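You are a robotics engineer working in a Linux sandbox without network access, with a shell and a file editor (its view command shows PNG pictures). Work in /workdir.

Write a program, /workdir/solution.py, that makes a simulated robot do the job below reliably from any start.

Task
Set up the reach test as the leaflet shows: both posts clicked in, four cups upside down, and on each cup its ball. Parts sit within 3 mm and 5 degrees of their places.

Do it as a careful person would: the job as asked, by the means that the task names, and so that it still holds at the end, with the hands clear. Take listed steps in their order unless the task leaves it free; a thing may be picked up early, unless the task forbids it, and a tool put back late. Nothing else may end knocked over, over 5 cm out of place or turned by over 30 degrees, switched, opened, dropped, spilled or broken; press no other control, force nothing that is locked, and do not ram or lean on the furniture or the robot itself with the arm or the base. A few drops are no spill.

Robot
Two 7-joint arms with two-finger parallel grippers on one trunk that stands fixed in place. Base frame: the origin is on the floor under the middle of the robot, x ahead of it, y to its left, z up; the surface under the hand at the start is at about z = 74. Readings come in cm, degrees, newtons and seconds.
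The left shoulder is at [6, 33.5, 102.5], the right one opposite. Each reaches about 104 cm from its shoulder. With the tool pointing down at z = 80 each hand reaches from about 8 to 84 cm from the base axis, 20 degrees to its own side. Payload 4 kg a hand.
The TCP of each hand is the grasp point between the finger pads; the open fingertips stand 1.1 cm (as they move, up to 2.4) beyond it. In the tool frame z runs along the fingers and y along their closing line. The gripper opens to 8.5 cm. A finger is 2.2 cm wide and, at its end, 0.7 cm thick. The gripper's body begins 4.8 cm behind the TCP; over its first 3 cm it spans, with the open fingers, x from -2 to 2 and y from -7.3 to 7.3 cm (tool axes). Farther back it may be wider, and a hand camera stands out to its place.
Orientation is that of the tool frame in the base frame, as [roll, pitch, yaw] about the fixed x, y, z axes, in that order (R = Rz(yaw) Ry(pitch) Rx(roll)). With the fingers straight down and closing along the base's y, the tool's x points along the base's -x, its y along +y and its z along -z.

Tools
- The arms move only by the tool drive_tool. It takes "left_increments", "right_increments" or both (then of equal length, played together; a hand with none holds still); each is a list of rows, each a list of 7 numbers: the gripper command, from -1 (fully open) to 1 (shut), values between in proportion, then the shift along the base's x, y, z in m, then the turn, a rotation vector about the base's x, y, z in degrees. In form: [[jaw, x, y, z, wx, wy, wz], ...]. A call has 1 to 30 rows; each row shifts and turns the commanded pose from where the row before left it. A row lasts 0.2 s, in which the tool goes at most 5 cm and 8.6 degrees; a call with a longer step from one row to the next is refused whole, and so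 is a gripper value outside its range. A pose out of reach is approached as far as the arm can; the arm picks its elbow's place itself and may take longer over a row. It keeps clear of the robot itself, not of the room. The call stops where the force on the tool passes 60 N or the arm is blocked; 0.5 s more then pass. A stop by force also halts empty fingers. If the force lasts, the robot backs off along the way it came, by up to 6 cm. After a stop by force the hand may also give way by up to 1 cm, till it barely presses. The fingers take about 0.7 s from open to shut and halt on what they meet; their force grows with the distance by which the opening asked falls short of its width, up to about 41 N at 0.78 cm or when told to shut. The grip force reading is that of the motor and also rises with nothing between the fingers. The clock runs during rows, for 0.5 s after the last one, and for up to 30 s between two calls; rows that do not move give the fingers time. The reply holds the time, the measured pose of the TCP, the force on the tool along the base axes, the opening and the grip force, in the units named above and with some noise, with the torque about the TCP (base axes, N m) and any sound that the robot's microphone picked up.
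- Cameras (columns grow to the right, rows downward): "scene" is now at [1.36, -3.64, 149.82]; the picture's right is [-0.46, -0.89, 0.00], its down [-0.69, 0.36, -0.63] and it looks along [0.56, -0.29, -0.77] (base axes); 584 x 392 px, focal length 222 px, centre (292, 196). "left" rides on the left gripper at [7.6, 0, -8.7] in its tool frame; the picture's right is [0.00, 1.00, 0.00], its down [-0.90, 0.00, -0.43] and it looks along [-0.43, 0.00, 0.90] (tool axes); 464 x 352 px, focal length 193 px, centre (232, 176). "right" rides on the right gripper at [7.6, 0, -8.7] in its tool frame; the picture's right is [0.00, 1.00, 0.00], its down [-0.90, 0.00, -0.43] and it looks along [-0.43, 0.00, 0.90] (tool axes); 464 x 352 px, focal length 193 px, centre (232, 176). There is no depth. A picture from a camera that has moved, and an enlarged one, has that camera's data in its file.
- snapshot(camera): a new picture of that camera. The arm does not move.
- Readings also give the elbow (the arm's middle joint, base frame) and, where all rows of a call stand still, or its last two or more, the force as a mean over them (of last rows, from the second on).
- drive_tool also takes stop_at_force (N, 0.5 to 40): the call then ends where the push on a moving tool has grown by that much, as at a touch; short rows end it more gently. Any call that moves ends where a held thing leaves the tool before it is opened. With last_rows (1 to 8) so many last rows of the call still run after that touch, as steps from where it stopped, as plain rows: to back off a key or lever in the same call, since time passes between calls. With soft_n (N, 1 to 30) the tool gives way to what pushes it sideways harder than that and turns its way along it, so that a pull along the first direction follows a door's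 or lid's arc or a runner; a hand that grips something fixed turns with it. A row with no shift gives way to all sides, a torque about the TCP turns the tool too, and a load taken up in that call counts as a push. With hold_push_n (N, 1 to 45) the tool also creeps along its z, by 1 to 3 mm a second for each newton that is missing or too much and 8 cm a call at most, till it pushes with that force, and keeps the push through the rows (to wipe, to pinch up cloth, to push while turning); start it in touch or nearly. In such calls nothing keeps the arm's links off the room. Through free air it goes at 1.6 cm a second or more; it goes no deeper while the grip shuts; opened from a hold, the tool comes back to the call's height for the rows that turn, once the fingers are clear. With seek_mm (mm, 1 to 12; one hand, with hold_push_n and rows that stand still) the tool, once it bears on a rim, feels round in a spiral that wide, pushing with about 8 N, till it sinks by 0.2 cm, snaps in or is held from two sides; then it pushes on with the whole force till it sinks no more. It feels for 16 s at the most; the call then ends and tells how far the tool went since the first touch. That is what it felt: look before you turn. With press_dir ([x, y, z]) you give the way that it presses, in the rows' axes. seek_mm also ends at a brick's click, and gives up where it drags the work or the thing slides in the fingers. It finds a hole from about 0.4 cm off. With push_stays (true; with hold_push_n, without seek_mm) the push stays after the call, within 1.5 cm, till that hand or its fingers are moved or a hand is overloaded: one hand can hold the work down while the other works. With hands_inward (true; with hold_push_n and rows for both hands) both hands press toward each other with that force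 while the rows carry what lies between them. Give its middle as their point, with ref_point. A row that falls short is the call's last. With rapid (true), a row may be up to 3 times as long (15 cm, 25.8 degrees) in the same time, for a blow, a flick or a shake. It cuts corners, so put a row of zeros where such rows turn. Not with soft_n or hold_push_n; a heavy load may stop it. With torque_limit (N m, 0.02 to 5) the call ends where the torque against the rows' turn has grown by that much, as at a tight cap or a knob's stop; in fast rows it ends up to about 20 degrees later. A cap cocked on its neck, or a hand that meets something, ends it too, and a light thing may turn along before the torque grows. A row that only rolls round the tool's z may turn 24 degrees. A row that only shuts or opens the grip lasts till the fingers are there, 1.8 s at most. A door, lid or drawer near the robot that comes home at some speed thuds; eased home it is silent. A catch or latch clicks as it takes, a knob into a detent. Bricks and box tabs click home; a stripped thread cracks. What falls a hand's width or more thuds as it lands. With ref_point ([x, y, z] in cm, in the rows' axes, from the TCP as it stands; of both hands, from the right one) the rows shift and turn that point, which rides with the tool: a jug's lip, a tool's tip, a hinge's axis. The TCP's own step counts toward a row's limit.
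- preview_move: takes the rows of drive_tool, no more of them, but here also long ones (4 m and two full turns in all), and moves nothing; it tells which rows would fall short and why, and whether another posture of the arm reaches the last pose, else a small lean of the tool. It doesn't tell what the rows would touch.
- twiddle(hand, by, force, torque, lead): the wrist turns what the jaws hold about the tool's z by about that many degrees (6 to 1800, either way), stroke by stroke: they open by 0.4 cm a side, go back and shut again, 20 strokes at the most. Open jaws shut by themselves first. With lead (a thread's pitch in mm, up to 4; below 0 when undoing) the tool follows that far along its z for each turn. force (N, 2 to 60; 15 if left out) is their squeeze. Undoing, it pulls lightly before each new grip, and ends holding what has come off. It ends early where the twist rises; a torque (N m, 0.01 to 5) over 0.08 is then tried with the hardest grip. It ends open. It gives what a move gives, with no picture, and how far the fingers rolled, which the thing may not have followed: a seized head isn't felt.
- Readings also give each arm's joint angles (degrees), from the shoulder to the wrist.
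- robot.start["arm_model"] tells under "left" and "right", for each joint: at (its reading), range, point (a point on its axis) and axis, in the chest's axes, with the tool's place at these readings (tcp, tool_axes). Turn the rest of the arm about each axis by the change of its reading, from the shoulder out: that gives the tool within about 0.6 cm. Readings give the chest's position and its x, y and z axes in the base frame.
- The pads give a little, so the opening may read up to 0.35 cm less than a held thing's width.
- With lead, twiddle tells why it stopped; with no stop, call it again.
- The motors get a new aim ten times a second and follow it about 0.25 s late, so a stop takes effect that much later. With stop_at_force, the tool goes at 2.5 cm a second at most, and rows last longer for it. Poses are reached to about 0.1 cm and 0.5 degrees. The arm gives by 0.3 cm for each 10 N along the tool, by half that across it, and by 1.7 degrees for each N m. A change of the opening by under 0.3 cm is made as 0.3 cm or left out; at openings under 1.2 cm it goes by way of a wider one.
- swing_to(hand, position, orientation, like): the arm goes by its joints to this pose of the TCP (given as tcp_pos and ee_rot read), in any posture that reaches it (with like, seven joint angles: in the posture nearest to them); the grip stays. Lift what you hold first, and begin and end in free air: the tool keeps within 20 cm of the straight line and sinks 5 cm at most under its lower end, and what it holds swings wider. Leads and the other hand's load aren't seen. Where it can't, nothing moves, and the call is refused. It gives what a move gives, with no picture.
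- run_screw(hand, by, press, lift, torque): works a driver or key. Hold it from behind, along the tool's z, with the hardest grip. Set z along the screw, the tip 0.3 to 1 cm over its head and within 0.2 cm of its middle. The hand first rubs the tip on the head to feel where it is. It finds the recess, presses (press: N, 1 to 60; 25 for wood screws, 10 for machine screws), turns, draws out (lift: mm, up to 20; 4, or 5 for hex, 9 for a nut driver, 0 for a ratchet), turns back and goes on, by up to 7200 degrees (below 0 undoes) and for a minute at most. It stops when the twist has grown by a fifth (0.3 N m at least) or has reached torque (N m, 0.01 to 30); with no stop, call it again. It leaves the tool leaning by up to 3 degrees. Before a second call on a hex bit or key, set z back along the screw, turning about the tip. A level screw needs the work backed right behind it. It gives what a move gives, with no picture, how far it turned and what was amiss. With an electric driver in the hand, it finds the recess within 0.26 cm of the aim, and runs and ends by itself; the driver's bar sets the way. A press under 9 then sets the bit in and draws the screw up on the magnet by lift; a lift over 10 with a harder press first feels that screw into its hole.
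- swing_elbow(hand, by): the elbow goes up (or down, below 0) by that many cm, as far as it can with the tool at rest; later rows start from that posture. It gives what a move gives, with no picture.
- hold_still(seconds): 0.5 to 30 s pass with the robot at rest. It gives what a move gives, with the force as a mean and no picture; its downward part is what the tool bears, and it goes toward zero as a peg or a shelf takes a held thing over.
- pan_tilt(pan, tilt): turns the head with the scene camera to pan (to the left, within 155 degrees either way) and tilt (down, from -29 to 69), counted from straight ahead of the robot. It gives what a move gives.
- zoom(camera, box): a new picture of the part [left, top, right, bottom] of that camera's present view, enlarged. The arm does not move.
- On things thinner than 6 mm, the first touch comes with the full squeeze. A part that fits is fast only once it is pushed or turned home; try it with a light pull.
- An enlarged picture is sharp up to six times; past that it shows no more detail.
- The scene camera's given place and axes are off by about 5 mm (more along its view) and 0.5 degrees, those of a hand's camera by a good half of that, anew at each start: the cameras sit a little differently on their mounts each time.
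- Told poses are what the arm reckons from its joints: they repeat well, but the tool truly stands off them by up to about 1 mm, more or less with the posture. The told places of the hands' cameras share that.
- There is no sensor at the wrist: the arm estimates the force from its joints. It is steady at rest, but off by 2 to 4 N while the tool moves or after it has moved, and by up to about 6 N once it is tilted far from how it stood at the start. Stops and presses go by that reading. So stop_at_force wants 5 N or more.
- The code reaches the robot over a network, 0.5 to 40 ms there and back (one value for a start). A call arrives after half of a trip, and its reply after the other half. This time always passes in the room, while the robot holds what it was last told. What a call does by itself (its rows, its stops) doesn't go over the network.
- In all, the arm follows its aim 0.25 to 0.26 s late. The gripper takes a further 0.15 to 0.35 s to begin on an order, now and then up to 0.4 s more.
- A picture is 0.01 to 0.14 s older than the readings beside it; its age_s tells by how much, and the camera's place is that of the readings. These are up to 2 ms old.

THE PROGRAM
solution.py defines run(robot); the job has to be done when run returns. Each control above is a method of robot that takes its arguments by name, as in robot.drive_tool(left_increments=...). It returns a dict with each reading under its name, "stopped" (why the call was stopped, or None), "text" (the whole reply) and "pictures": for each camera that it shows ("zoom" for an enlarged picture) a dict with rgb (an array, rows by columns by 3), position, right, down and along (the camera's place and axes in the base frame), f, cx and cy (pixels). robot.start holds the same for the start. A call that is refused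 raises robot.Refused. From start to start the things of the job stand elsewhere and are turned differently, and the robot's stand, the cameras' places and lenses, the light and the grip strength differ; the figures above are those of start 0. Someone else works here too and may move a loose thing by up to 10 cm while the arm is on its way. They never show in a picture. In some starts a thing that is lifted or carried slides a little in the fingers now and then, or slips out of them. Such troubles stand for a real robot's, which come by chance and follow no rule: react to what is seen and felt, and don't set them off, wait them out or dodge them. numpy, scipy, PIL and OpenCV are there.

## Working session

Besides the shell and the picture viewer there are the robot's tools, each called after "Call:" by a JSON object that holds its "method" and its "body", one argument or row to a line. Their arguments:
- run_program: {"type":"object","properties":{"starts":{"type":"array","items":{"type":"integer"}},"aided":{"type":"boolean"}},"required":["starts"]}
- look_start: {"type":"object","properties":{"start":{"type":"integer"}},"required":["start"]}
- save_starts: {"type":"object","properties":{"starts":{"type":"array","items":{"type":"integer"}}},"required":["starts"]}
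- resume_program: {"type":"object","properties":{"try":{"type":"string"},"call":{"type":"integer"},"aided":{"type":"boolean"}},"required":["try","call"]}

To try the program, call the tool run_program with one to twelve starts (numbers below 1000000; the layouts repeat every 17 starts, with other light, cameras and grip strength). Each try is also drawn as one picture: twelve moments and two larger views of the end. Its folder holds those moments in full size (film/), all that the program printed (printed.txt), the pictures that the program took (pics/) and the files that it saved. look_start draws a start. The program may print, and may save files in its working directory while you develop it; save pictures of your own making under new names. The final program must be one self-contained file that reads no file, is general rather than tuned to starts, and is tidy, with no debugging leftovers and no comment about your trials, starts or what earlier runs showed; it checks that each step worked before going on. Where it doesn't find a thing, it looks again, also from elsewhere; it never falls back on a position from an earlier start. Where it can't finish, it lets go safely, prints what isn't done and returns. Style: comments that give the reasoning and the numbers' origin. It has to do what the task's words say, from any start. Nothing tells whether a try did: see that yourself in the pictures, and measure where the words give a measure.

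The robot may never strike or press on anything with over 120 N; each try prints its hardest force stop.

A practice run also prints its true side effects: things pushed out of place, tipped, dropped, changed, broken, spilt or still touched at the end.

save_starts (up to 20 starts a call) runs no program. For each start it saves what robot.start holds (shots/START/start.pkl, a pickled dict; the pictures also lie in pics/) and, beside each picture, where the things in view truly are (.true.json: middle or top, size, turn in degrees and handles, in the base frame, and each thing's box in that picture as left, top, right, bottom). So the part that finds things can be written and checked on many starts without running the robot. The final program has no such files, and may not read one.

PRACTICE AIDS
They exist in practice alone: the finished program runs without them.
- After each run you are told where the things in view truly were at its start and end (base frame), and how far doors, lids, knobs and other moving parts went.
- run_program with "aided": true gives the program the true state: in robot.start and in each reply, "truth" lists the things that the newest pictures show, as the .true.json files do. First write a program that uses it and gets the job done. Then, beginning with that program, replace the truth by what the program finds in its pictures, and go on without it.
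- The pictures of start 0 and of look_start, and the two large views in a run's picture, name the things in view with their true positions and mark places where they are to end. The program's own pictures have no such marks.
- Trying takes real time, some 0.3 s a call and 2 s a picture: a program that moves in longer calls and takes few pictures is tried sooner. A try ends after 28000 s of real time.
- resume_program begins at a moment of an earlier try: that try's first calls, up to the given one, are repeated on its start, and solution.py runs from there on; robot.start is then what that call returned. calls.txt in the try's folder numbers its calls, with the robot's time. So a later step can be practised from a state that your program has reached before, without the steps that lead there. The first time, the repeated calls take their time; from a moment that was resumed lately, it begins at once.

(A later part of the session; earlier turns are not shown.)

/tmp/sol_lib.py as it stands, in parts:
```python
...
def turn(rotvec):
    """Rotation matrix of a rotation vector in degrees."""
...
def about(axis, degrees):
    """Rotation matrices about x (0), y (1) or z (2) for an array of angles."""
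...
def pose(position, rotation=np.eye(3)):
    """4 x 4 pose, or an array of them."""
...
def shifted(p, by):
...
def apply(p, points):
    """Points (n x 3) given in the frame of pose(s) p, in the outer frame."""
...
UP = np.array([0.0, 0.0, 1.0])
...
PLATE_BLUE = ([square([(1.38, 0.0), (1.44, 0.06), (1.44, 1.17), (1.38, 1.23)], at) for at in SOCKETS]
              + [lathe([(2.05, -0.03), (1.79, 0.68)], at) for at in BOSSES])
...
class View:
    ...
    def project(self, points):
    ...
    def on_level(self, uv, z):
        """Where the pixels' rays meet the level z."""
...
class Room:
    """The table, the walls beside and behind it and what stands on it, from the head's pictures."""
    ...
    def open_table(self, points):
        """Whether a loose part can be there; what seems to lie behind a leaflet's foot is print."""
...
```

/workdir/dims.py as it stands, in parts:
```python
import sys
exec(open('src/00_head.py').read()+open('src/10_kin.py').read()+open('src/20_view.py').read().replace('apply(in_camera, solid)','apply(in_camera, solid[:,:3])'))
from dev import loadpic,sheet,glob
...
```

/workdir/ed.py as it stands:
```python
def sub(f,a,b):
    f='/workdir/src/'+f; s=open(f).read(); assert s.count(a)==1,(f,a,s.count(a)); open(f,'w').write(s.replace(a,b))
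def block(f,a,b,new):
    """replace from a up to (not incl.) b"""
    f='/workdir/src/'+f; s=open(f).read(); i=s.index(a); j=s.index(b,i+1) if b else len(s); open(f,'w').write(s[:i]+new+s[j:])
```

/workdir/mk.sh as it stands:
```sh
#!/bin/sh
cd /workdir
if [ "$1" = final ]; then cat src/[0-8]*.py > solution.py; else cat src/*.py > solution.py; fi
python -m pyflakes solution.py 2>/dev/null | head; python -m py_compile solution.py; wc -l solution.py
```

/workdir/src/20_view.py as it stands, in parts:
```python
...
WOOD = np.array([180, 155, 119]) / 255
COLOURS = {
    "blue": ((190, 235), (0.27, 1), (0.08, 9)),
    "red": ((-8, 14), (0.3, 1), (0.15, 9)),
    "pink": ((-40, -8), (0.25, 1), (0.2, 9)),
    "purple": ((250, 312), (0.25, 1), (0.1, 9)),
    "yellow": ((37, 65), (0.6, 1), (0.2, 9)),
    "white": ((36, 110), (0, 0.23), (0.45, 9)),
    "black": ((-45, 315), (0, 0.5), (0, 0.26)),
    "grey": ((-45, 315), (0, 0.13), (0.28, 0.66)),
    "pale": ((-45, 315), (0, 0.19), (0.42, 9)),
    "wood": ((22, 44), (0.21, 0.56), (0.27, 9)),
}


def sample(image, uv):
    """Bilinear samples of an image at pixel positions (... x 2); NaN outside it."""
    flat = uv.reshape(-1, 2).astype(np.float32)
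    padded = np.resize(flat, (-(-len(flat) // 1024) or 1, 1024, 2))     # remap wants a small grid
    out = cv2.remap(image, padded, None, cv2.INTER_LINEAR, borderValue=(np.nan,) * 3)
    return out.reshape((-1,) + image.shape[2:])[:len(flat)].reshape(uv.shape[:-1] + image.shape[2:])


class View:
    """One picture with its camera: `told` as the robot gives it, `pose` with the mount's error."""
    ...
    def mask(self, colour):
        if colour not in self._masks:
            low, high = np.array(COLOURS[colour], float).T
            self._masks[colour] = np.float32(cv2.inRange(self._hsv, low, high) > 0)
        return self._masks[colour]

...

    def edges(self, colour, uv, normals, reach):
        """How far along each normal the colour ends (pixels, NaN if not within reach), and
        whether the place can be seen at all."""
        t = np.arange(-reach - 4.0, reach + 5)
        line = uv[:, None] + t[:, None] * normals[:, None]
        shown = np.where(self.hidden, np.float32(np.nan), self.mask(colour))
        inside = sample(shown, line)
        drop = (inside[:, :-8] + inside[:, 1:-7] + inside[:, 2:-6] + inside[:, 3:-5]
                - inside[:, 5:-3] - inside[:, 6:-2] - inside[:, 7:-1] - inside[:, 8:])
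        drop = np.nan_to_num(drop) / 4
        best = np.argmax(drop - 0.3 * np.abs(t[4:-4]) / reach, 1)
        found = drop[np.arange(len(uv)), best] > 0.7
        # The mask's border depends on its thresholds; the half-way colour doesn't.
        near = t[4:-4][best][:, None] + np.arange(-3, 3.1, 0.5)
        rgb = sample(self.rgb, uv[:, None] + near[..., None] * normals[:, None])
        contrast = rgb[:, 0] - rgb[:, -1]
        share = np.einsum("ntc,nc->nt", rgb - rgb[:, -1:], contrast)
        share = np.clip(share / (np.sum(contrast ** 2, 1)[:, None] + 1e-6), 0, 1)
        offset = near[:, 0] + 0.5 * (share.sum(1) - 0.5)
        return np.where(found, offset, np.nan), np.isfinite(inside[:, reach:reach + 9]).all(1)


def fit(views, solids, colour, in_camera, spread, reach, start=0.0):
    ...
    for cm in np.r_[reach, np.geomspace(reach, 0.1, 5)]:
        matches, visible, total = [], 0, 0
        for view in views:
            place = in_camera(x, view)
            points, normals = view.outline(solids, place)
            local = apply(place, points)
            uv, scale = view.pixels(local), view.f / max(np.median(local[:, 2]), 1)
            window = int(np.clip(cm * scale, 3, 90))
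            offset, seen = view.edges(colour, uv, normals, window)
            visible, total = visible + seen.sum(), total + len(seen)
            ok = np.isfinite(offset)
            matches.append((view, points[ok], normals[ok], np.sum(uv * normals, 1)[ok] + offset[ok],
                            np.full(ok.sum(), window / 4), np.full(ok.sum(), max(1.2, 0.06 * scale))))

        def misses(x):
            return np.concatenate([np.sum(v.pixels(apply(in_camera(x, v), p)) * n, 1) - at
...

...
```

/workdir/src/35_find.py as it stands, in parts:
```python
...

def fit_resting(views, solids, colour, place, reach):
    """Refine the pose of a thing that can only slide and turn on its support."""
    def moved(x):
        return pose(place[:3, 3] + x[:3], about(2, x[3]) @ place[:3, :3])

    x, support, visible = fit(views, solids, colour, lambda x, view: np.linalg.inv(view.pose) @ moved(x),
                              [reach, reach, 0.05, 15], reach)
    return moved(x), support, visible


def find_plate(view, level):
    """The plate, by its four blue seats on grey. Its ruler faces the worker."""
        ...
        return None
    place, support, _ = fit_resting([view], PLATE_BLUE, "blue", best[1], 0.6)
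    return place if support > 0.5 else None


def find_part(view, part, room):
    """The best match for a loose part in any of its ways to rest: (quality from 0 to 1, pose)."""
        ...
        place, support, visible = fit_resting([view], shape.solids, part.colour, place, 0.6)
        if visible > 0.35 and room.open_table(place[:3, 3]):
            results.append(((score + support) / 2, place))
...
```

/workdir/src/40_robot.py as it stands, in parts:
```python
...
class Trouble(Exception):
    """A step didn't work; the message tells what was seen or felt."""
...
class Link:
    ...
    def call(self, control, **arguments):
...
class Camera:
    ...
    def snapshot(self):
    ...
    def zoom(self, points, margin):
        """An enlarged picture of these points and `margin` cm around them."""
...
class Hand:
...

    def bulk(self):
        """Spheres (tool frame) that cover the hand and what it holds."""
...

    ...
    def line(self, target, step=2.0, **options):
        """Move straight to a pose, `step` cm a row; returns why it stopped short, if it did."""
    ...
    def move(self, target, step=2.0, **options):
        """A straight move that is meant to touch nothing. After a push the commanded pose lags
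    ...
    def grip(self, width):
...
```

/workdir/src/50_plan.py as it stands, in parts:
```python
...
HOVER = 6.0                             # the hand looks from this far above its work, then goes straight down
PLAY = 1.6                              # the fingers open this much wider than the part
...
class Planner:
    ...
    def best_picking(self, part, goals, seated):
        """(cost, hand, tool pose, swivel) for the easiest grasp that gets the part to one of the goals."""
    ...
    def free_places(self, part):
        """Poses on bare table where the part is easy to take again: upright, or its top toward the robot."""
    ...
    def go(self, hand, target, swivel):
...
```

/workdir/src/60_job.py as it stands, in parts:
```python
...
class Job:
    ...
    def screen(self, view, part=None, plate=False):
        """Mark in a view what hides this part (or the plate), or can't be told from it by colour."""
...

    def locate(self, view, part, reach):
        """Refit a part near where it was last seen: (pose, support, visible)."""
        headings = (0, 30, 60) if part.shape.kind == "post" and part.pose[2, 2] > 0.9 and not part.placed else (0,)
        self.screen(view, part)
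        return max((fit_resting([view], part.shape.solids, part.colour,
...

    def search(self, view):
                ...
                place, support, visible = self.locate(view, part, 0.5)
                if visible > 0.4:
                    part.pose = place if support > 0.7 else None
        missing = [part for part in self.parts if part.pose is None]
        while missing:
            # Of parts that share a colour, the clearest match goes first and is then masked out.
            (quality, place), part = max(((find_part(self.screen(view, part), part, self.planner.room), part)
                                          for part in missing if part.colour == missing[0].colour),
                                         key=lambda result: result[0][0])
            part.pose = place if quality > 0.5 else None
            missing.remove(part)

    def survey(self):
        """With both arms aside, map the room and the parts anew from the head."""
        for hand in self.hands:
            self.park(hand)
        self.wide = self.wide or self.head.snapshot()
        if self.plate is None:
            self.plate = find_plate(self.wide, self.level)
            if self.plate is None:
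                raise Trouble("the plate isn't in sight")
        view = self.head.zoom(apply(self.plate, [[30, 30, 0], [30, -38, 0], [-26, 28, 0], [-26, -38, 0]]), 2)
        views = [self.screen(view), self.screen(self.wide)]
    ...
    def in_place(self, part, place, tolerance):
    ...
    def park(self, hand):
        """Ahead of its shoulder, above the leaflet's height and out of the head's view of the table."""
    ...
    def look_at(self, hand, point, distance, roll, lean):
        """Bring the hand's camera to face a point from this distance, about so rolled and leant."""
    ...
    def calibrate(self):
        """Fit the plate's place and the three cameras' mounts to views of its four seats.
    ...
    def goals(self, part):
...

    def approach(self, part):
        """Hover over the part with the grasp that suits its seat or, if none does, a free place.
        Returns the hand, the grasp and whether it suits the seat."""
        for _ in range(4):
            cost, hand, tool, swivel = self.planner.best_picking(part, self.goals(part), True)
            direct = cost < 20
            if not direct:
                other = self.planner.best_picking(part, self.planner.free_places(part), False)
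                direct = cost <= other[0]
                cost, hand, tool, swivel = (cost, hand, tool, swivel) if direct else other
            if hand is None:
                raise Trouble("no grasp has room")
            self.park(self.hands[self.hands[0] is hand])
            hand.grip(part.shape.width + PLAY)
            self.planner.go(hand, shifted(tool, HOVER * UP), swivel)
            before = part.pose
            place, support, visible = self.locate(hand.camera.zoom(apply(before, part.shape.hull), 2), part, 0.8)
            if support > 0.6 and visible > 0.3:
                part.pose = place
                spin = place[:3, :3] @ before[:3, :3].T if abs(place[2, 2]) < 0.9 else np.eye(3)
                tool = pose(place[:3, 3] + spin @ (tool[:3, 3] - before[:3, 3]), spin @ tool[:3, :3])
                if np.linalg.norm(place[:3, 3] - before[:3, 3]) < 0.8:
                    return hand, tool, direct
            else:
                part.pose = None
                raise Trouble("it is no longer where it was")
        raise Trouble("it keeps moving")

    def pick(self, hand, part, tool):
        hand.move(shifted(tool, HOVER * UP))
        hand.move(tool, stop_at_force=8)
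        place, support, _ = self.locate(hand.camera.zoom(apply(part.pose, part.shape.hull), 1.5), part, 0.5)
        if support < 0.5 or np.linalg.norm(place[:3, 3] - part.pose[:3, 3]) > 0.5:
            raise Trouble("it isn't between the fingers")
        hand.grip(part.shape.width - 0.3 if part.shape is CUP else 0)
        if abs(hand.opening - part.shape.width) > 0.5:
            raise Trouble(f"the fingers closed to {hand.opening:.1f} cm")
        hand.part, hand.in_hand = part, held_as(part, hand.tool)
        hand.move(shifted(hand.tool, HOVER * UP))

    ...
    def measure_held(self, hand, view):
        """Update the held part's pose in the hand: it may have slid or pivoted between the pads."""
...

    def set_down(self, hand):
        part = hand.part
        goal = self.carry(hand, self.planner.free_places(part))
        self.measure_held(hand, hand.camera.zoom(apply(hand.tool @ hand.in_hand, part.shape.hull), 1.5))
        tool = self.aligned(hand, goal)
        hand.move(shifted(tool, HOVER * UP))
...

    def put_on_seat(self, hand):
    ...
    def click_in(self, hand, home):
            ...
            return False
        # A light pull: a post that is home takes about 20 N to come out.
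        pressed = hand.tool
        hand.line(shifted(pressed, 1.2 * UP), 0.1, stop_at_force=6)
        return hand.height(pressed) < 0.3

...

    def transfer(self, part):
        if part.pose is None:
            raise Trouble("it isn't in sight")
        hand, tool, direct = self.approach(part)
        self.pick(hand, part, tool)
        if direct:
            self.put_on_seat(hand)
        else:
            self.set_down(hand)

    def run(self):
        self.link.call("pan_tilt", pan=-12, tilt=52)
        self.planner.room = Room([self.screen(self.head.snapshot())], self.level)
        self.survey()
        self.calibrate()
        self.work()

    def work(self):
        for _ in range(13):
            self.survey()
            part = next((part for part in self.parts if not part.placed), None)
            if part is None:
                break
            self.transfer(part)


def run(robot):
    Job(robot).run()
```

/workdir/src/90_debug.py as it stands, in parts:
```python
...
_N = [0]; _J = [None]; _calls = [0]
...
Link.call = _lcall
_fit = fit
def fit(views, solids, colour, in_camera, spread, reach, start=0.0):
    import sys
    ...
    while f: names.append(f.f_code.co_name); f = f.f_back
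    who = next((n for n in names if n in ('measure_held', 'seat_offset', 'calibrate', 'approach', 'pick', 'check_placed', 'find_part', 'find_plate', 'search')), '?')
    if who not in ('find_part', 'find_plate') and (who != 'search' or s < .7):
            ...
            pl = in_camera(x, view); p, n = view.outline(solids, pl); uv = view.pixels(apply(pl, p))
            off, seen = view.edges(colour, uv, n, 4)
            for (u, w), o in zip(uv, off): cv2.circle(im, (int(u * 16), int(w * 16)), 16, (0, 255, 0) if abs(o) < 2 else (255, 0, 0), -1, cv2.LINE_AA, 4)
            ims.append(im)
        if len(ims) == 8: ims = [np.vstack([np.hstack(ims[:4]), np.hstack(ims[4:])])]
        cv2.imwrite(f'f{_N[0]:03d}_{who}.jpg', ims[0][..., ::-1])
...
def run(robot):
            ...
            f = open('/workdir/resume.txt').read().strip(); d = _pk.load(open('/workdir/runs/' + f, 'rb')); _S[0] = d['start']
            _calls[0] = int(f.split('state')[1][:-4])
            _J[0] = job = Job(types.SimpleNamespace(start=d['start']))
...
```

View /workdir/v/a.png

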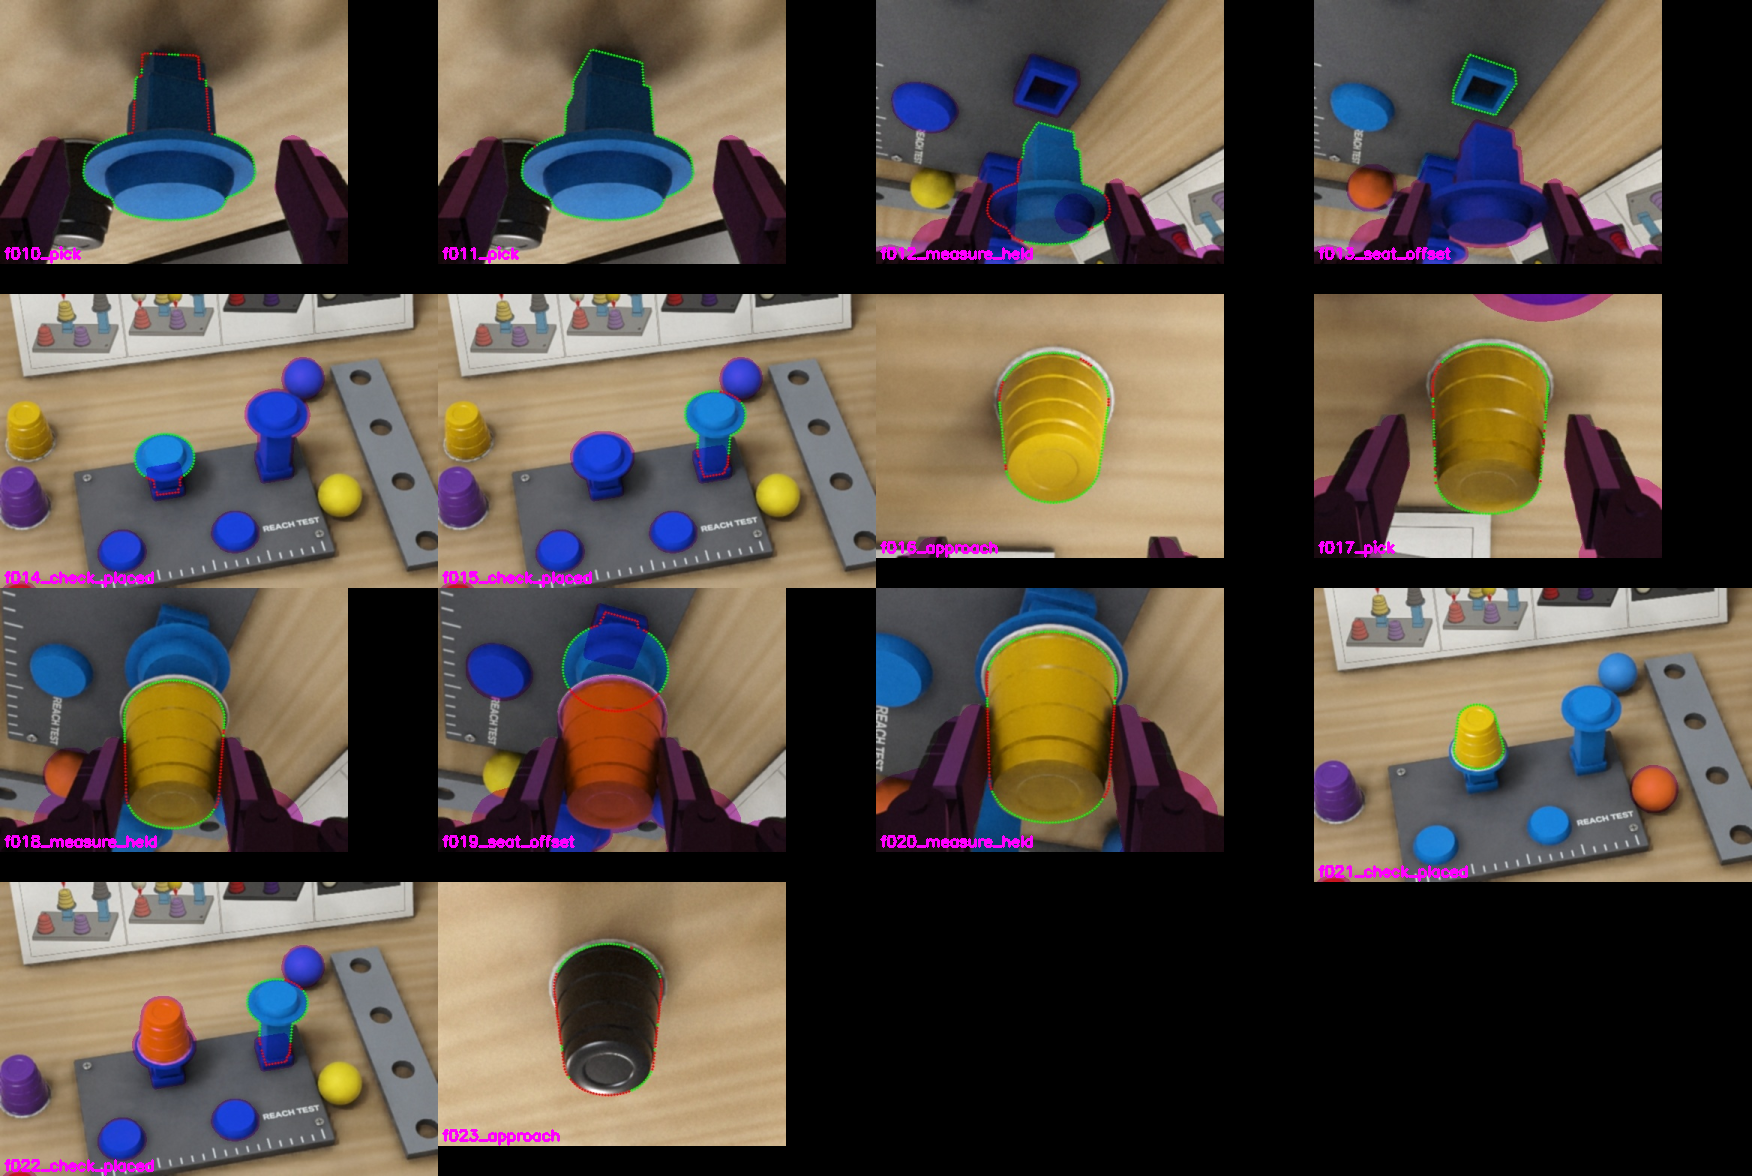

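```bash
cd /workdir && python - <<'EOF'
from ed import *
block('20_view.py','COLOURS = {','def sample','''COLOURS = {
    "blue": [((190, 235), (0.27, 1), (0.08, 9))],
    "red": [((-8, 14), (0.3, 1), (0.15, 9))],
    "pink": [((-40, -8), (0.25, 1), (0.2, 9))],
    "purple": [((250, 312), (0.25, 1), (0.1, 9))],
    "yellow": [((37, 65), (0.6, 1), (0.2, 9))],
    "white": [((36, 110), (0, 0.23), (0.45, 9))],
    "black": [((-45, 315), (0, 0.5), (0, 0.24)), ((10, 60), (0.25, 1), (0, 0.33))],     # it mirrors the wood
    "grey": [((-45, 315), (0, 0.13), (0.28, 0.66))],
    "wood": [((22, 44), (0.21, 0.56), (0.27, 9))],
}


''')
sub('20_view.py','''            low, high = np.array(COLOURS[colour], float).T
            self._masks[colour] = np.float32(cv2.inRange(self._hsv, low, high) > 0)
''','''            self._masks[colour] = np.float32(np.any([cv2.inRange(self._hsv, *np.array(bounds, float).T)
                                                     for bounds in COLOURS[colour]], 0))
''')
block('20_view.py','    def edges(','def fit(','''    def edges(self, colour, uv, normals, reach, scale):
        """How far along each normal the colour ends (pixels, NaN if not within reach), and
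        whether the place can be seen at all. `scale` is in pixels to a cm."""
        t = np.arange(-reach - 4.0, reach + 5)
        shown = np.where(self.hidden, np.float32(np.nan), self.mask(colour))
        inside = sample(shown, uv[:, None] + t[:, None] * normals[:, None])
        drop = np.nan_to_num(ndimage.correlate1d(inside, [1, 1, 1, 1, 0, -1, -1, -1, -1])[:, 4:-4]) / 4
        best = np.argmax(drop - 0.3 * np.abs(t[4:-4]) / reach, 1)
        rows = np.arange(len(uv))
        # Sheen and shade move the mask's border by up to 1 mm; the edge is the steepest step near it.
        blur = 1.5 + 0.06 * scale
        around = np.arange(-np.ceil(2 * blur) - 1, np.ceil(2 * blur) + 1.1, 0.5)
        near = t[4:-4][best][:, None] + around
        rgb = sample(self.rgb, uv[:, None] + near[..., None] * normals[:, None])
        step = np.nan_to_num(np.linalg.norm(rgb[:, 4:] - rgb[:, :-4], axis=-1))
        peak = np.argmax((step * np.exp(-(around[2:-2] / blur) ** 2 / 2))[:, 2:-2], 1) + 2
        weight = np.maximum(step - 0.6 * step[rows, peak][:, None], 0) + 1e-9
        weight *= np.abs(np.arange(step.shape[1]) - peak[:, None]) <= 4
        offset = np.sum(weight * near[:, 2:-2], 1) / weight.sum(1)
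        return np.where(drop[rows, best] > 0.6, offset, np.nan), np.isfinite(inside[:, reach:reach + 9]).all(1)


''')
sub('20_view.py','view.edges(colour, uv, normals, window)','view.edges(colour, uv, normals, window + 2, scale)')
sub('20_view.py','max(1.2, 0.06 * scale)','max(1.2, 0.09 * scale)')
sub('90_debug.py','''view.edges(colour, uv, n, 4)''','''view.edges(colour, uv, n, 5, view.f / pl[2, 3])''')
sub('90_debug.py','''(0, 255, 0) if abs(o) < 2 else (255, 0, 0)''','''(0, 255, 0) if abs(o) < max(1.2, .09 * view.f / pl[2, 3]) else (255, 0, 0)''')
sub('90_debug.py','''        if len(ims) == 8:''','''        if len(views) == 1 and SAVE:
            _pk.dump(dict(name=view.name, gain=view.gain, pose=view.pose, hidden=np.packbits(view.hidden > 0), place=pl, first=in_camera(0 * x, view), colour=colour, solids=solids, who=who), open(f'f{_N[0]:03d}.pkl', 'wb'))
        if len(ims) == 8:''')
sub('90_debug.py','_fit = fit\n','''SAVE = True
_vi = View.__init__
def _vinit(self, picture, gain=1.0, mount=np.eye(4)):
    _vi(self, picture, gain, mount); self.gain = gain; self.name = _calls[0] - _base[0]
View.__init__ = _vinit
_base = [0]
_fit = fit
''')
sub('90_debug.py',"_calls[0] = int(f","_base[0] = _calls[0] = int(f")
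sub('60_job.py','''        # A light pull: a post that is home takes about 20 N to come out.
        pressed = hand.tool
        hand.line(shifted(pressed, 1.2 * UP), 0.1, stop_at_force=6)
''','''        # Ease off, then pull lightly: a post that is home takes about 20 N to come out.
        pressed = hand.tool
        for _ in range(2):
            hand.line(shifted(pressed, 1.2 * UP), 0.1, stop_at_force=6)
''')
sub('60_job.py','part.shape.width - 0.3 if','part.shape.width - 0.4 if')
sub('60_job.py','''    def locate(self, view, part, reach):
        """Refit a part near where it was last seen: (pose, support, visible)."""
        headings = (0, 30, 60) if part.shape.kind == "post" and part.pose[2, 2] > 0.9 and not part.placed else (0,)
''','''    def locate(self, view, part, reach, headings=(0,)):
        """Refit a part near where it was last seen: (pose, support, visible)."""
''')
sub('60_job.py','''            place, support, visible = self.locate(hand.camera.zoom(apply(before, part.shape.hull), 2), part, 0.8)
''','''            # From the head, a standing post's disc hides how its peg is turned.
            headings = (0, 30, -30) if part.shape.kind == "post" and abs(before[2, 2]) > 0.9 else (0,)
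            place, support, visible = self.locate(hand.camera.zoom(apply(before, part.shape.hull), 2),
                                                  part, 0.8, headings)
''')
EOF
./mk.sh; python t_survey.py 3 5 7 11 | grep -v '^[0-9]'; ls runs/016_start0/*.pkl runs/016_start0/pics | head -8; df -h /workdir | tail -1; echo 016_start0/state131.pkl > resume.txt; grep -n zoom runs/016_start0/calls.txt | tail -4
```

```text
1404 solution.py
    blub:0.93/1.2 talp:0.93/1.5/t77 shop:0.90/1.2 yelc:0.92/1.4 blac:0.89/1.2 redc:0.96/1.2 purc:0.90/1.3 pinb:0.79/1.5 whib:0.57/1.9 yelb:0.91/1.3
    blub:0.96/0.1 shop:0.94/0.5 talp:0.89/0.2/t77 yelc:0.93/0.7 blac:0.81/0.4 redc:0.96/0.4 purc:0.92/0.5 pinb:0.89/0.4 whib:0.93/0.4 yelb:0.93/0.5
    shop:0.95/1.4 talp:0.95/1.4/t77 yelb:0.97/1.4 yelc:0.94/1.4 blac:0.85/1.1 redc:0.97/1.1 purc:0.93/1.3 blub:0.95/1.1 pinb:0.83/1.6 whib:0.95/1.3
    shop:0.95/2.0 blub:0.95/1.8 talp:0.91/2.0/t77 yelb:0.97/1.8 yelc:0.94/3.0 blac:0.80/2.4 redc:0.96/2.4 purc:0.94/2.6 pinb:0.89/1.9 whib:0.90/2.6
runs/016_start0/state105.pkl
runs/016_start0/state131.pkl
runs/016_start0/state54.pkl
runs/016_start0/state80.pkl

runs/016_start0/pics:
069_zoom.json
069_zoom.png
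/dev/vda        252G  1.6G   80G   2% /
123:123 223.9 s zoom
130:130 241.9 s zoom
131:131 242.5 s zoom
135:135 253.6 s zoom
```

```bash
cd /workdir && python - <<'EOF'
from ed import *
block('35_find.py','def fit_resting','def find_plate','''def fit_resting(views, solids, colour, place, reach):
    """Refine the pose of a resting thing: it may have slid and turned, but hardly risen or tipped."""
    def moved(x):
        return pose(place[:3, 3] + x[:3], turn(x[3:]) @ place[:3, :3])

    x, support, visible = fit(views, solids, colour, lambda x, view: np.linalg.inv(view.pose) @ moved(x),
                              [reach, reach, 0.2 * reach, 2 * reach, 2 * reach, 15], reach)
    return moved(x), support, visible


''')
sub('35_find.py','''    place, support, _ = fit_resting([view], PLATE_BLUE, "blue", best[1], 0.6)
    return place if support > 0.5 else None
''','''    place, support, _ = fit_resting([view], PLATE_BLUE, "blue", best[1], 0.6)
    heading = np.degrees(np.arctan2(place[1, 0], place[0, 0]))
    return pose(view.on_level(view.project(place[:3, 3]), top), about(2, heading)) if support > 0.5 else None
''')
sub('60_job.py','''                if visible > 0.4:
                    part.pose = place if support > 0.7 else None
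''','''                if visible > 0.4 and (support < 0.65 or np.linalg.norm((place - part.pose)[:3, 3]) > 0.4):
                    part.pose = None
''')
sub('60_job.py','''            part.pose = place if quality > 0.5 else None
            missing.remove(part)
''','''            part.pose = place
            missing.remove(part)

    def seek(self, part):
        """Look for a lost part all over the table: from the head, then from close by with the hands."""
        spots = [np.array([x, y, self.level]) for y in (-10, -36, 16, 42) for x in (70, 40)]
        for by_hand, spot in product((False, True), spots):
            if by_hand:
                hand = self.hands[int(spot[1] < 0)]
                try:
                    self.park(self.hands[self.hands[0] is hand])
                    self.look_at(hand, spot, 35, 0, 15)
                except Trouble:
                    continue
            view = hand.camera.snapshot() if by_hand else self.head.zoom([spot], 18)
            part.pose = find_part(self.screen(view, part), part, self.planner.room)[1]
            if part.pose is not None:
                return
        raise Trouble("it is nowhere to be seen")
''')
sub('35_find.py','''        if visible > 0.35 and room.open_table(place[:3, 3]):''','''        if score + support > 1 and visible > 0.35 and room.open_table(place[:3, 3]):''')
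block('60_job.py','    def approach(','    def pick(','''    def approach(self, part):
        """Hover over the part with a grasp that suits its seat or, if none does, a free place.
        Returns the hand, the grasp and whether it suits the seat."""
        for _ in range(4):
            cost, hand, tool, swivel = self.planner.best_picking(part, self.goals(part), True)
            direct = cost < 15      # easy ones cost about 5; gaps of 2 or 3 mm bring it to 15
            if not direct:
                other = self.planner.best_picking(part, self.planner.free_places(part), False)
                direct = cost <= other[0] + 5
                if not direct:
                    cost, hand, tool, swivel = other
            if hand is None:
                raise Trouble("there is no room to grasp it")
            self.park(self.hands[self.hands[0] is hand])
            hand.grip(part.shape.width + PLAY)
            self.planner.go(hand, shifted(tool, HOVER * UP), swivel)
            before = part.pose
            upright = abs(before[2, 2]) > 0.9
            # From the head, a standing post's disc hides how its peg is turned.
            headings = (0, 30, -30) if upright and part.shape.kind == "post" else (0,)
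            view = hand.camera.zoom(apply(before, part.shape.hull), 2)
            part.pose, support, visible = self.locate(view, part, 0.8, headings)
            if support < 0.55 or visible < 0.3:
                part.pose = None
                part.pose = find_part(self.screen(hand.camera.snapshot(), part), part, self.planner.room)[1]
                if part.pose is None:
                    raise Trouble("it is no longer where it was")
            elif np.linalg.norm((part.pose - before)[:3, 3]) < 0.7:
                spin = np.eye(3) if upright else part.pose[:3, :3] @ before[:3, :3].T
                return hand, pose(part.pose[:3, 3] + spin @ (tool - before)[:3, 3], spin @ tool[:3, :3]), direct
        raise Trouble("it isn't seen in one place twice")

''')
sub('60_job.py','''        if abs(hand.opening - part.shape.width) > 0.5:
            raise Trouble(f"the fingers closed to {hand.opening:.1f} cm")
''','''        if not hand.grips(part):
            raise Trouble(f"the fingers closed to {hand.opening:.1f} cm")
''')
sub('40_robot.py','''    def bulk(self):''','''    def grips(self, part):
        return self.opening > self.asked + 0.08 and abs(self.opening - part.shape.width) < 0.6

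    def bulk(self):''')
block('60_job.py','    def transfer(',None,'''    def transfer(self, part):
        if part.pose is None:
            self.seek(part)
        hand, tool, direct = self.approach(part)
        if part.shape.kind != "post" and self.in_place(part, part.pose, 0.2):
            part.placed = True
            return
        self.pick(hand, part, tool)
        if direct:
            self.put_on_seat(hand)
        else:
            self.set_down(hand)

    def let_go(self):
        """After a trouble: put down what is still held, open the fingers and come up from the table."""
        for hand in self.hands:
            try:
                if hand.part is not None and hand.grips(hand.part):
                    hand.move(shifted(hand.tool, 3 * UP))
                    self.set_down(hand, look=False)
            except Trouble as trouble:
                print(f"Putting the {hand.part.name if hand.part else 'part'} aside: {trouble}.")
                if hand.part is not None and hand.grips(hand.part):
                    hand.line(shifted(hand.tool, (self.level + 2 - hand.tool[2, 3]) * UP), stop_at_force=6)
            if hand.part is not None:
                hand.part.pose, hand.part = None, None
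            if hand.tool[2, 3] < self.level + 20:
                hand.grip(hand.opening + PLAY)
                hand.line(shifted(hand.tool, HOVER * UP), stop_at_force=15)

    def prepare(self):
        self.link.call("pan_tilt", pan=-12, tilt=52)
        self.planner.room = Room([self.screen(self.head.snapshot())], self.level)
        self.survey()
        self.calibrate()

    def work(self):
        """Always take the first part that isn't in its place, so that anything undone is done again."""
        tries = dict.fromkeys([None, *self.parts], 0)
        while max(tries.values()) < 8:
            part = None
            try:
                self.survey()
                part = next((part for part in self.parts if not part.placed), None)
                if part is None:
                    return
                self.transfer(part)
            except Trouble as trouble:
                print(f"{part.name if part else 'Survey'}: {trouble}.")
                self.let_go()
            tries[part] += 1

    def run(self):
        self.prepare()
        self.work()


def run(robot):
    Job(robot).run()
''')
sub('60_job.py','''    def set_down(self, hand):''','''    def set_down(self, hand, look=True):''')
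sub('60_job.py','''        self.measure_held(hand, hand.camera.zoom(apply(hand.tool @ hand.in_hand, part.shape.hull), 1.5))
''','''        if look:
            self.measure_held(hand, hand.camera.zoom(apply(hand.tool @ hand.in_hand, part.shape.hull), 1.5))
''')
sub('90_debug.py','self.name = _calls[0] - _base[0]','self.name = picture')
sub('90_debug.py','name=view.name,',"pic={**view.name, 'rgb': cv2.imencode('.png', view.name['rgb'], [cv2.IMWRITE_PNG_COMPRESSION, 3])[1]},")
sub('90_debug.py',"'find_plate', 'search')), '?')","'find_plate', 'search')), '?')")
EOF
./mk.sh
```

```text
1458 solution.py
```

Call:
{"method": "resume_program", "body": {
  "try": "016_start0",
  "call": 131
}}

```text
start 0: the program ran to its end; ended at 695 s after 248 calls; force stops 0; side effects: wt ball near broken; picture: runs/017_start0/film.png
truly, at the start (base frame, cm): target cup middle [47.7, 6.0, 76.2], turned 93.0 degrees; target ball middle [38.7, -18.4, 76.0], turned -66.0 degrees; target cup middle [68.5, 3.7, 76.2], turned 121.0 degrees; target ball middle [69.6, -24.4, 76.0], turned 69.0 degrees; target cup middle [60.4, 5.0, 76.2], turned 103.0 degrees; target ball middle [54.4, -23.8, 76.0], turned -176.0 degrees; target cup middle [36.0, 1.9, 76.2], turned 92.0 degrees; target ball middle [64.5, -40.6, 76.0], turned 0.0 degrees; short post middle [37.4, -7.3, 76.6], turned 106.0 degrees; tall post middle [67.0, -14.5, 75.9], turned 140.0 degrees; ball holder middle [59.0, -30.5, 74.5], turned -90.0 degrees; gripper finger middle [49.1, 29.0, 75.8], turned -90.0 degrees; gripper finger middle [53.9, 29.0, 75.8], turned -90.0 degrees; finger stand middle [51.5, 29.5, 74.7], turned -90.0 degrees; joint pin middle [48.9, 38.5, 74.8], turned -90.0 degrees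; gripper palm middle [68.5, 27.7, 76.3], turned -90.0 degrees
truly, at the end (base frame, cm): target cup middle [52.9, -3.2, 77.4], turned 77.0 degrees; target ball middle [38.7, -18.4, 76.0], turned -66.0 degrees; target cup middle [59.4, -8.4, 81.8], turned 48.0 degrees; target ball middle [69.6, -24.3, 75.8], turned 69.0 degrees; target cup middle [52.7, -13.5, 77.4], turned -179.0 degrees; target ball middle [54.4, -23.8, 76.0], turned -176.0 degrees; target cup middle [59.3, -18.7, 85.2], turned -117.0 degrees; target ball middle [64.5, -40.6, 76.0], turned 0.0 degrees; short post middle [59.4, -8.4, 77.8], turned -90.0 degrees; tall post middle [59.4, -18.8, 79.5], turned 90.0 degrees; reach test leaflet middle [86.2, -17.7, 87.3], turned -92.0 degrees; ball holder middle [59.0, -30.5, 74.5], turned -90.0 degrees; gripper finger middle [53.9, 29.0, 75.8], turned -90.0 degrees; gripper finger middle [49.1, 29.0, 75.8], turned -90.0 degrees; joint pin middle [48.9, 38.5, 74.8], turned -90.0 degrees; finger stand middle [51.5, 29.5, 74.7], turned -90.0 degrees
ing blue ball at [ 69.59 -24.62  76.02] tilt 0 seated=True cost 5.7 right [ 69.59 -24.95  77.26] roll 90 lean 15 sw 15 (0.5)
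[366 686s] way right [ 69.59 -24.95  83.26] roll 90 lean 15 sw 15 legs 1 (0.0)
[368 687s]   fit#87 approach blue x=[  0.05   0.17  -0.21   0.11  -0.34 -10.29] sup=0.49 vis=1.00
[369 687s] best_picking blue ball at [ 69.58 -24.64  76.02] tilt 0 seated=True cost 5.8 right [ 69.59 -24.97  77.26] roll 92 lean 15 sw 15 (0.5)
[370 688s] way right [ 69.59 -24.97  83.26] roll 92 lean 15 sw 15 legs 1 (0.0)
[372 689s]   fit#88 approach blue x=[ 0.03  0.03 -0.02 -0.1   0.56  1.01] sup=0.54 vis=1.00
[373 689s] best_picking blue ball at [ 69.61 -24.65  76.03] tilt 0 seated=True cost 5.8 right [ 69.61 -24.98  77.27] roll 91 lean 15 sw 15 (0.5)
[374 690s] way right [ 69.61 -24.98  83.27] roll 91 lean 15 sw 15 legs 1 (0.0)
[376 691s]   fit#89 approach blue x=[ 0.03  0.26 -0.28  0.06 -0.16 -5.7 ] sup=0.51 vis=1.00
blue ball: it isn't seen in one place twice.
[379 695s] placed 6
```

```bash
cd /workdir; ls; wc -l src/*.py; cat mk.sh; cat runs/017_start0/printed.txt | grep -v '^\s*$' | tail -80
```

```text
__pycache__
base.py
body.py
dev.py
dims.py
ed.py
lib.py
mk.sh
pics
resume.txt
runs
sh.py
shots
solution.py
src
start0
stats.py
t_leg.py
t_plan.py
t_survey.py
v
    8 src/00_head.py
  137 src/10_kin.py
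  155 src/15_shapes.py
  179 src/20_view.py
  113 src/30_room.py
   74 src/35_find.py
  132 src/40_robot.py
  180 src/50_plan.py
  397 src/60_job.py
   83 src/90_debug.py
 1458 total
#!/bin/sh
cd /workdir
if [ "$1" = final ]; then cat src/[0-8]*.py > solution.py; else cat src/*.py > solution.py; fi
python -m pyflakes solution.py 2>/dev/null | head; python -m py_compile solution.py; wc -l solution.py
[273 506s]   fit#50 approach blue x=[ 0.02  0.01 -0.   -0.09 -0.73  1.18] sup=0.53 vis=1.00
[274 506s] best_picking blue ball at [ 69.62 -24.65  76.03] tilt 0 seated=True cost 5.7 right [ 69.59 -24.98  77.27] roll 85 lean 15 sw 15 (0.5)
[275 508s] way right [ 69.59 -24.98  83.27] roll 85 lean 15 sw 15 legs 1 (0.0)
[277 509s]   fit#51 approach blue x=[ 0.01  0.04 -0.05  0.29 -0.65 -2.43] sup=0.57 vis=1.00
[280 512s]   fit#52 pick blue x=[-0.05 -0.13 -0.01  0.14 -0.27 -3.82] sup=0.43 vis=1.00
blue ball: it isn't between the fingers.
[282 516s] way right [ 52.   -34.   114.03] roll -60 lean -0 sw 0 legs 4 (0.0)
[288 529s]   fit#53 check_placed purple x=[-0.11  0.06  0.   -0.02  0.01 -5.45] sup=0.87 vis=1.00
[288 529s]   fit#54 check_placed red x=[ 0.03 -0.06  0.01 -0.08  0.05  0.69] sup=0.95 vis=1.00
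[288 529s]   fit#55 check_placed black x=[-0.08  0.11 -0.01 -0.04  0.04 -1.34] sup=0.89 vis=1.00
[288 529s]   fit#56 check_placed yellow x=[-0.06 -0.03 -0.    0.07 -0.13  1.15] sup=0.97 vis=1.00
[288 529s] best_picking blue ball at [ 69.38 -24.11  76.03] tilt 0 seated=True cost 5.4 right [ 69.38 -24.44  77.27] roll 90 lean 15 sw 15 (0.5)
[289 532s] way right [ 69.38 -24.44  83.27] roll 90 lean 15 sw 15 legs 2 (0.0)
[292 543s]   fit#57 approach blue x=[ 0.25 -0.42 -0.11 -0.11  0.43  8.58] sup=0.49 vis=1.00
[293 543s] best_picking blue ball at [ 69.58 -24.62  76.03] tilt 0 seated=True cost 5.7 right [ 69.58 -24.95  77.27] roll 90 lean 15 sw 15 (0.5)
[294 544s] way right [ 69.58 -24.95  83.27] roll 90 lean 15 sw 15 legs 1 (0.0)
[296 545s]   fit#58 approach blue x=[ 0.07 -0.04 -0.    0.05 -0.72 -1.57] sup=0.56 vis=1.00
[299 549s]   fit#59 pick blue x=[-0.01 -0.15 -0.01 -0.07 -0.22 -9.65] sup=0.38 vis=1.00
blue ball: it isn't between the fingers.
[301 553s] way right [ 52.   -34.   114.03] roll -60 lean -0 sw 0 legs 2 (0.0)
[305 564s]   fit#60 check_placed purple x=[-0.11  0.06  0.   -0.01 -0.01 -5.2 ] sup=0.87 vis=1.00
[305 564s]   fit#61 check_placed red x=[ 0.03 -0.06  0.01 -0.08  0.07  6.01] sup=0.97 vis=1.00
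[305 564s]   fit#62 check_placed black x=[-0.07  0.11 -0.01 -0.19  0.02 -6.06] sup=0.90 vis=1.00
[305 564s]   fit#63 check_placed yellow x=[-0.06 -0.02  0.    0.12 -0.05  0.43] sup=0.98 vis=1.00
[305 564s] best_picking blue ball at [ 69.3  -24.14  76.03] tilt 0 seated=True cost 5.5 right [ 69.31 -24.47  77.27] roll 91 lean 15 sw 15 (0.5)
[306 567s] way right [ 69.31 -24.47  83.27] roll 91 lean 15 sw 15 legs 2 (0.0)
[309 578s]   fit#64 approach blue x=[ 0.34 -0.43 -0.08  0.07 -0.39 -4.45] sup=0.48 vis=1.00
[310 578s] best_picking blue ball at [ 69.63 -24.67  76.03] tilt 0 seated=True cost 5.9 right [ 69.64 -25.    77.27] roll 94 lean 15 sw 15 (0.5)
[311 579s] way right [ 69.64 -25.    83.27] roll 94 lean 15 sw 15 legs 1 (0.0)
[313 580s]   fit#65 approach blue x=[  0.03   0.12  -0.1    0.13  -0.39 -10.29] sup=0.49 vis=1.00
[314 580s] best_picking blue ball at [ 69.62 -24.64  76.02] tilt 0 seated=True cost 5.8 right [ 69.63 -24.98  77.26] roll 92 lean 15 sw 15 (0.5)
[315 581s] way right [ 69.63 -24.98  83.26] roll 92 lean 15 sw 15 legs 1 (0.0)
[317 582s]   fit#66 approach blue x=[-0.02  0.1  -0.11 -0.07 -0.36 -9.  ] sup=0.50 vis=1.00
[318 582s] best_picking blue ball at [ 69.57 -24.66  76.03] tilt 0 seated=True cost 5.8 right [ 69.58 -24.99  77.27] roll 91 lean 15 sw 15 (0.5)
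[319 583s] way right [ 69.58 -24.99  83.27] roll 91 lean 15 sw 15 legs 1 (0.0)
[321 584s]   fit#67 approach blue x=[-0.02  0.05 -0.03  0.27  0.68  4.75] sup=0.60 vis=1.00
[324 588s]   fit#68 pick blue x=[ 0.08 -0.2  -0.01  0.01 -0.26 -4.43] sup=0.43 vis=1.00
blue ball: it isn't between the fingers.
[326 592s] way right [ 52.   -34.   114.03] roll -60 lean -0 sw 0 legs 2 (0.0)
[330 603s]   fit#69 check_placed purple x=[-0.11  0.07  0.   -0.03 -0.   -5.53] sup=0.87 vis=1.00
[330 603s]   fit#70 check_placed red x=[ 0.03 -0.06  0.01 -0.04  0.07  5.93] sup=0.97 vis=1.00
[330 603s]   fit#71 check_placed black x=[-0.07  0.11 -0.01 -0.19  0.01 -5.72] sup=0.89 vis=1.00
[330 603s]   fit#72 check_placed yellow x=[-0.06 -0.03 -0.    0.08 -0.13  2.  ] sup=0.97 vis=1.00
[330 603s] best_picking blue ball at [ 69.29 -24.14  76.02] tilt 0 seated=True cost 5.5 right [ 69.3  -24.47  77.27] roll 91 lean 15 sw 15 (0.6)
[331 606s] way right [ 69.3  -24.47  83.27] roll 91 lean 15 sw 15 legs 2 (0.0)
[334 617s]   fit#73 approach blue x=[ 0.29 -0.43 -0.04  0.16 -0.65 -2.35] sup=0.52 vis=1.00
[335 617s] best_picking blue ball at [ 69.62 -24.63  76.02] tilt 0 seated=True cost 5.7 right [ 69.62 -24.96  77.26] roll 90 lean 15 sw 15 (0.6)
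[336 618s] way right [ 69.62 -24.96  83.26] roll 90 lean 15 sw 15 legs 1 (0.0)
[338 619s]   fit#74 approach blue x=[-0.04  0.04 -0.02  0.16  0.62  3.89] sup=0.55 vis=1.00
[341 623s]   fit#75 pick blue x=[ 0.07 -0.19  0.    0.02 -0.28 -2.99] sup=0.44 vis=1.00
blue ball: it isn't between the fingers.
[343 627s] way right [ 52.   -34.   114.03] roll -60 lean -0 sw 0 legs 2 (0.0)
[347 638s]   fit#76 check_placed purple x=[-0.11  0.06  0.   -0.03  0.   -4.89] sup=0.85 vis=1.00
[347 638s]   fit#77 check_placed red x=[ 0.03 -0.06  0.01 -0.1   0.04  0.6 ] sup=0.98 vis=1.00
[347 638s]   fit#78 check_placed black x=[-0.08  0.11 -0.01  0.02  0.01 -0.46] sup=0.89 vis=1.00
[347 638s]   fit#79 check_placed yellow x=[-0.06 -0.02  0.    0.08 -0.07 -0.09] sup=0.98 vis=1.00
[347 638s] best_picking blue ball at [ 69.31 -24.14  76.03] tilt 0 seated=True cost 5.5 right [ 69.32 -24.47  77.27] roll 91 lean 15 sw 15 (0.6)
[348 641s] way right [ 69.32 -24.47  83.27] roll 91 lean 15 sw 15 legs 2 (0.0)
[351 652s]   fit#80 approach blue x=[ 0.29 -0.46 -0.03 -0.22 -0.74 -0.37] sup=0.57 vis=1.00
[354 656s]   fit#81 pick blue x=[ 0.05 -0.11 -0.01  0.04 -0.29 -3.43] sup=0.47 vis=1.00
blue ball: it isn't between the fingers.
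[356 660s] way right [ 52.   -34.   114.03] roll -60 lean -0 sw 0 legs 2 (0.0)
[360 671s]   fit#82 check_placed purple x=[-0.11  0.06  0.   -0.03  0.01 -5.15] sup=0.87 vis=1.00
[360 671s]   fit#83 check_placed red x=[ 0.03 -0.06  0.01 -0.08  0.04  0.56] sup=0.97 vis=1.00
[360 671s]   fit#84 check_placed black x=[-0.08  0.11 -0.01  0.02 -0.   -0.62] sup=0.87 vis=1.00
[360 671s]   fit#85 check_placed yellow x=[-0.06 -0.03  0.    0.07 -0.05 -0.95] sup=1.00 vis=1.00
[360 671s] best_picking blue ball at [ 69.3  -24.13  76.03] tilt 0 seated=True cost 5.5 right [ 69.31 -24.46  77.27] roll 91 lean 15 sw 15 (0.5)
[361 674s] way right [ 69.31 -24.46  83.27] roll 91 lean 15 sw 15 legs 2 (0.0)
[364 685s]   fit#86 approach blue x=[ 0.28 -0.41 -0.09 -0.1  -0.45 -1.69] sup=0.54 vis=1.00
[365 685s] best_picking blue ball at [ 69.59 -24.62  76.02] tilt 0 seated=True cost 5.7 right [ 69.59 -24.95  77.26] roll 90 lean 15 sw 15 (0.5)
[366 686s] way right [ 69.59 -24.95  83.26] roll 90 lean 15 sw 15 legs 1 (0.0)
[368 687s]   fit#87 approach blue x=[  0.05   0.17  -0.21   0.11  -0.34 -10.29] sup=0.49 vis=1.00
[369 687s] best_picking blue ball at [ 69.58 -24.64  76.02] tilt 0 seated=True cost 5.8 right [ 69.59 -24.97  77.26] roll 92 lean 15 sw 15 (0.5)
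[370 688s] way right [ 69.59 -24.97  83.26] roll 92 lean 15 sw 15 legs 1 (0.0)
[372 689s]   fit#88 approach blue x=[ 0.03  0.03 -0.02 -0.1   0.56  1.01] sup=0.54 vis=1.00
[373 689s] best_picking blue ball at [ 69.61 -24.65  76.03] tilt 0 seated=True cost 5.8 right [ 69.61 -24.98  77.27] roll 91 lean 15 sw 15 (0.5)
[374 690s] way right [ 69.61 -24.98  83.27] roll 91 lean 15 sw 15 legs 1 (0.0)
[376 691s]   fit#89 approach blue x=[ 0.03  0.26 -0.28  0.06 -0.16 -5.7 ] sup=0.51 vis=1.00
blue ball: it isn't seen in one place twice.
[379 695s] placed 6
```

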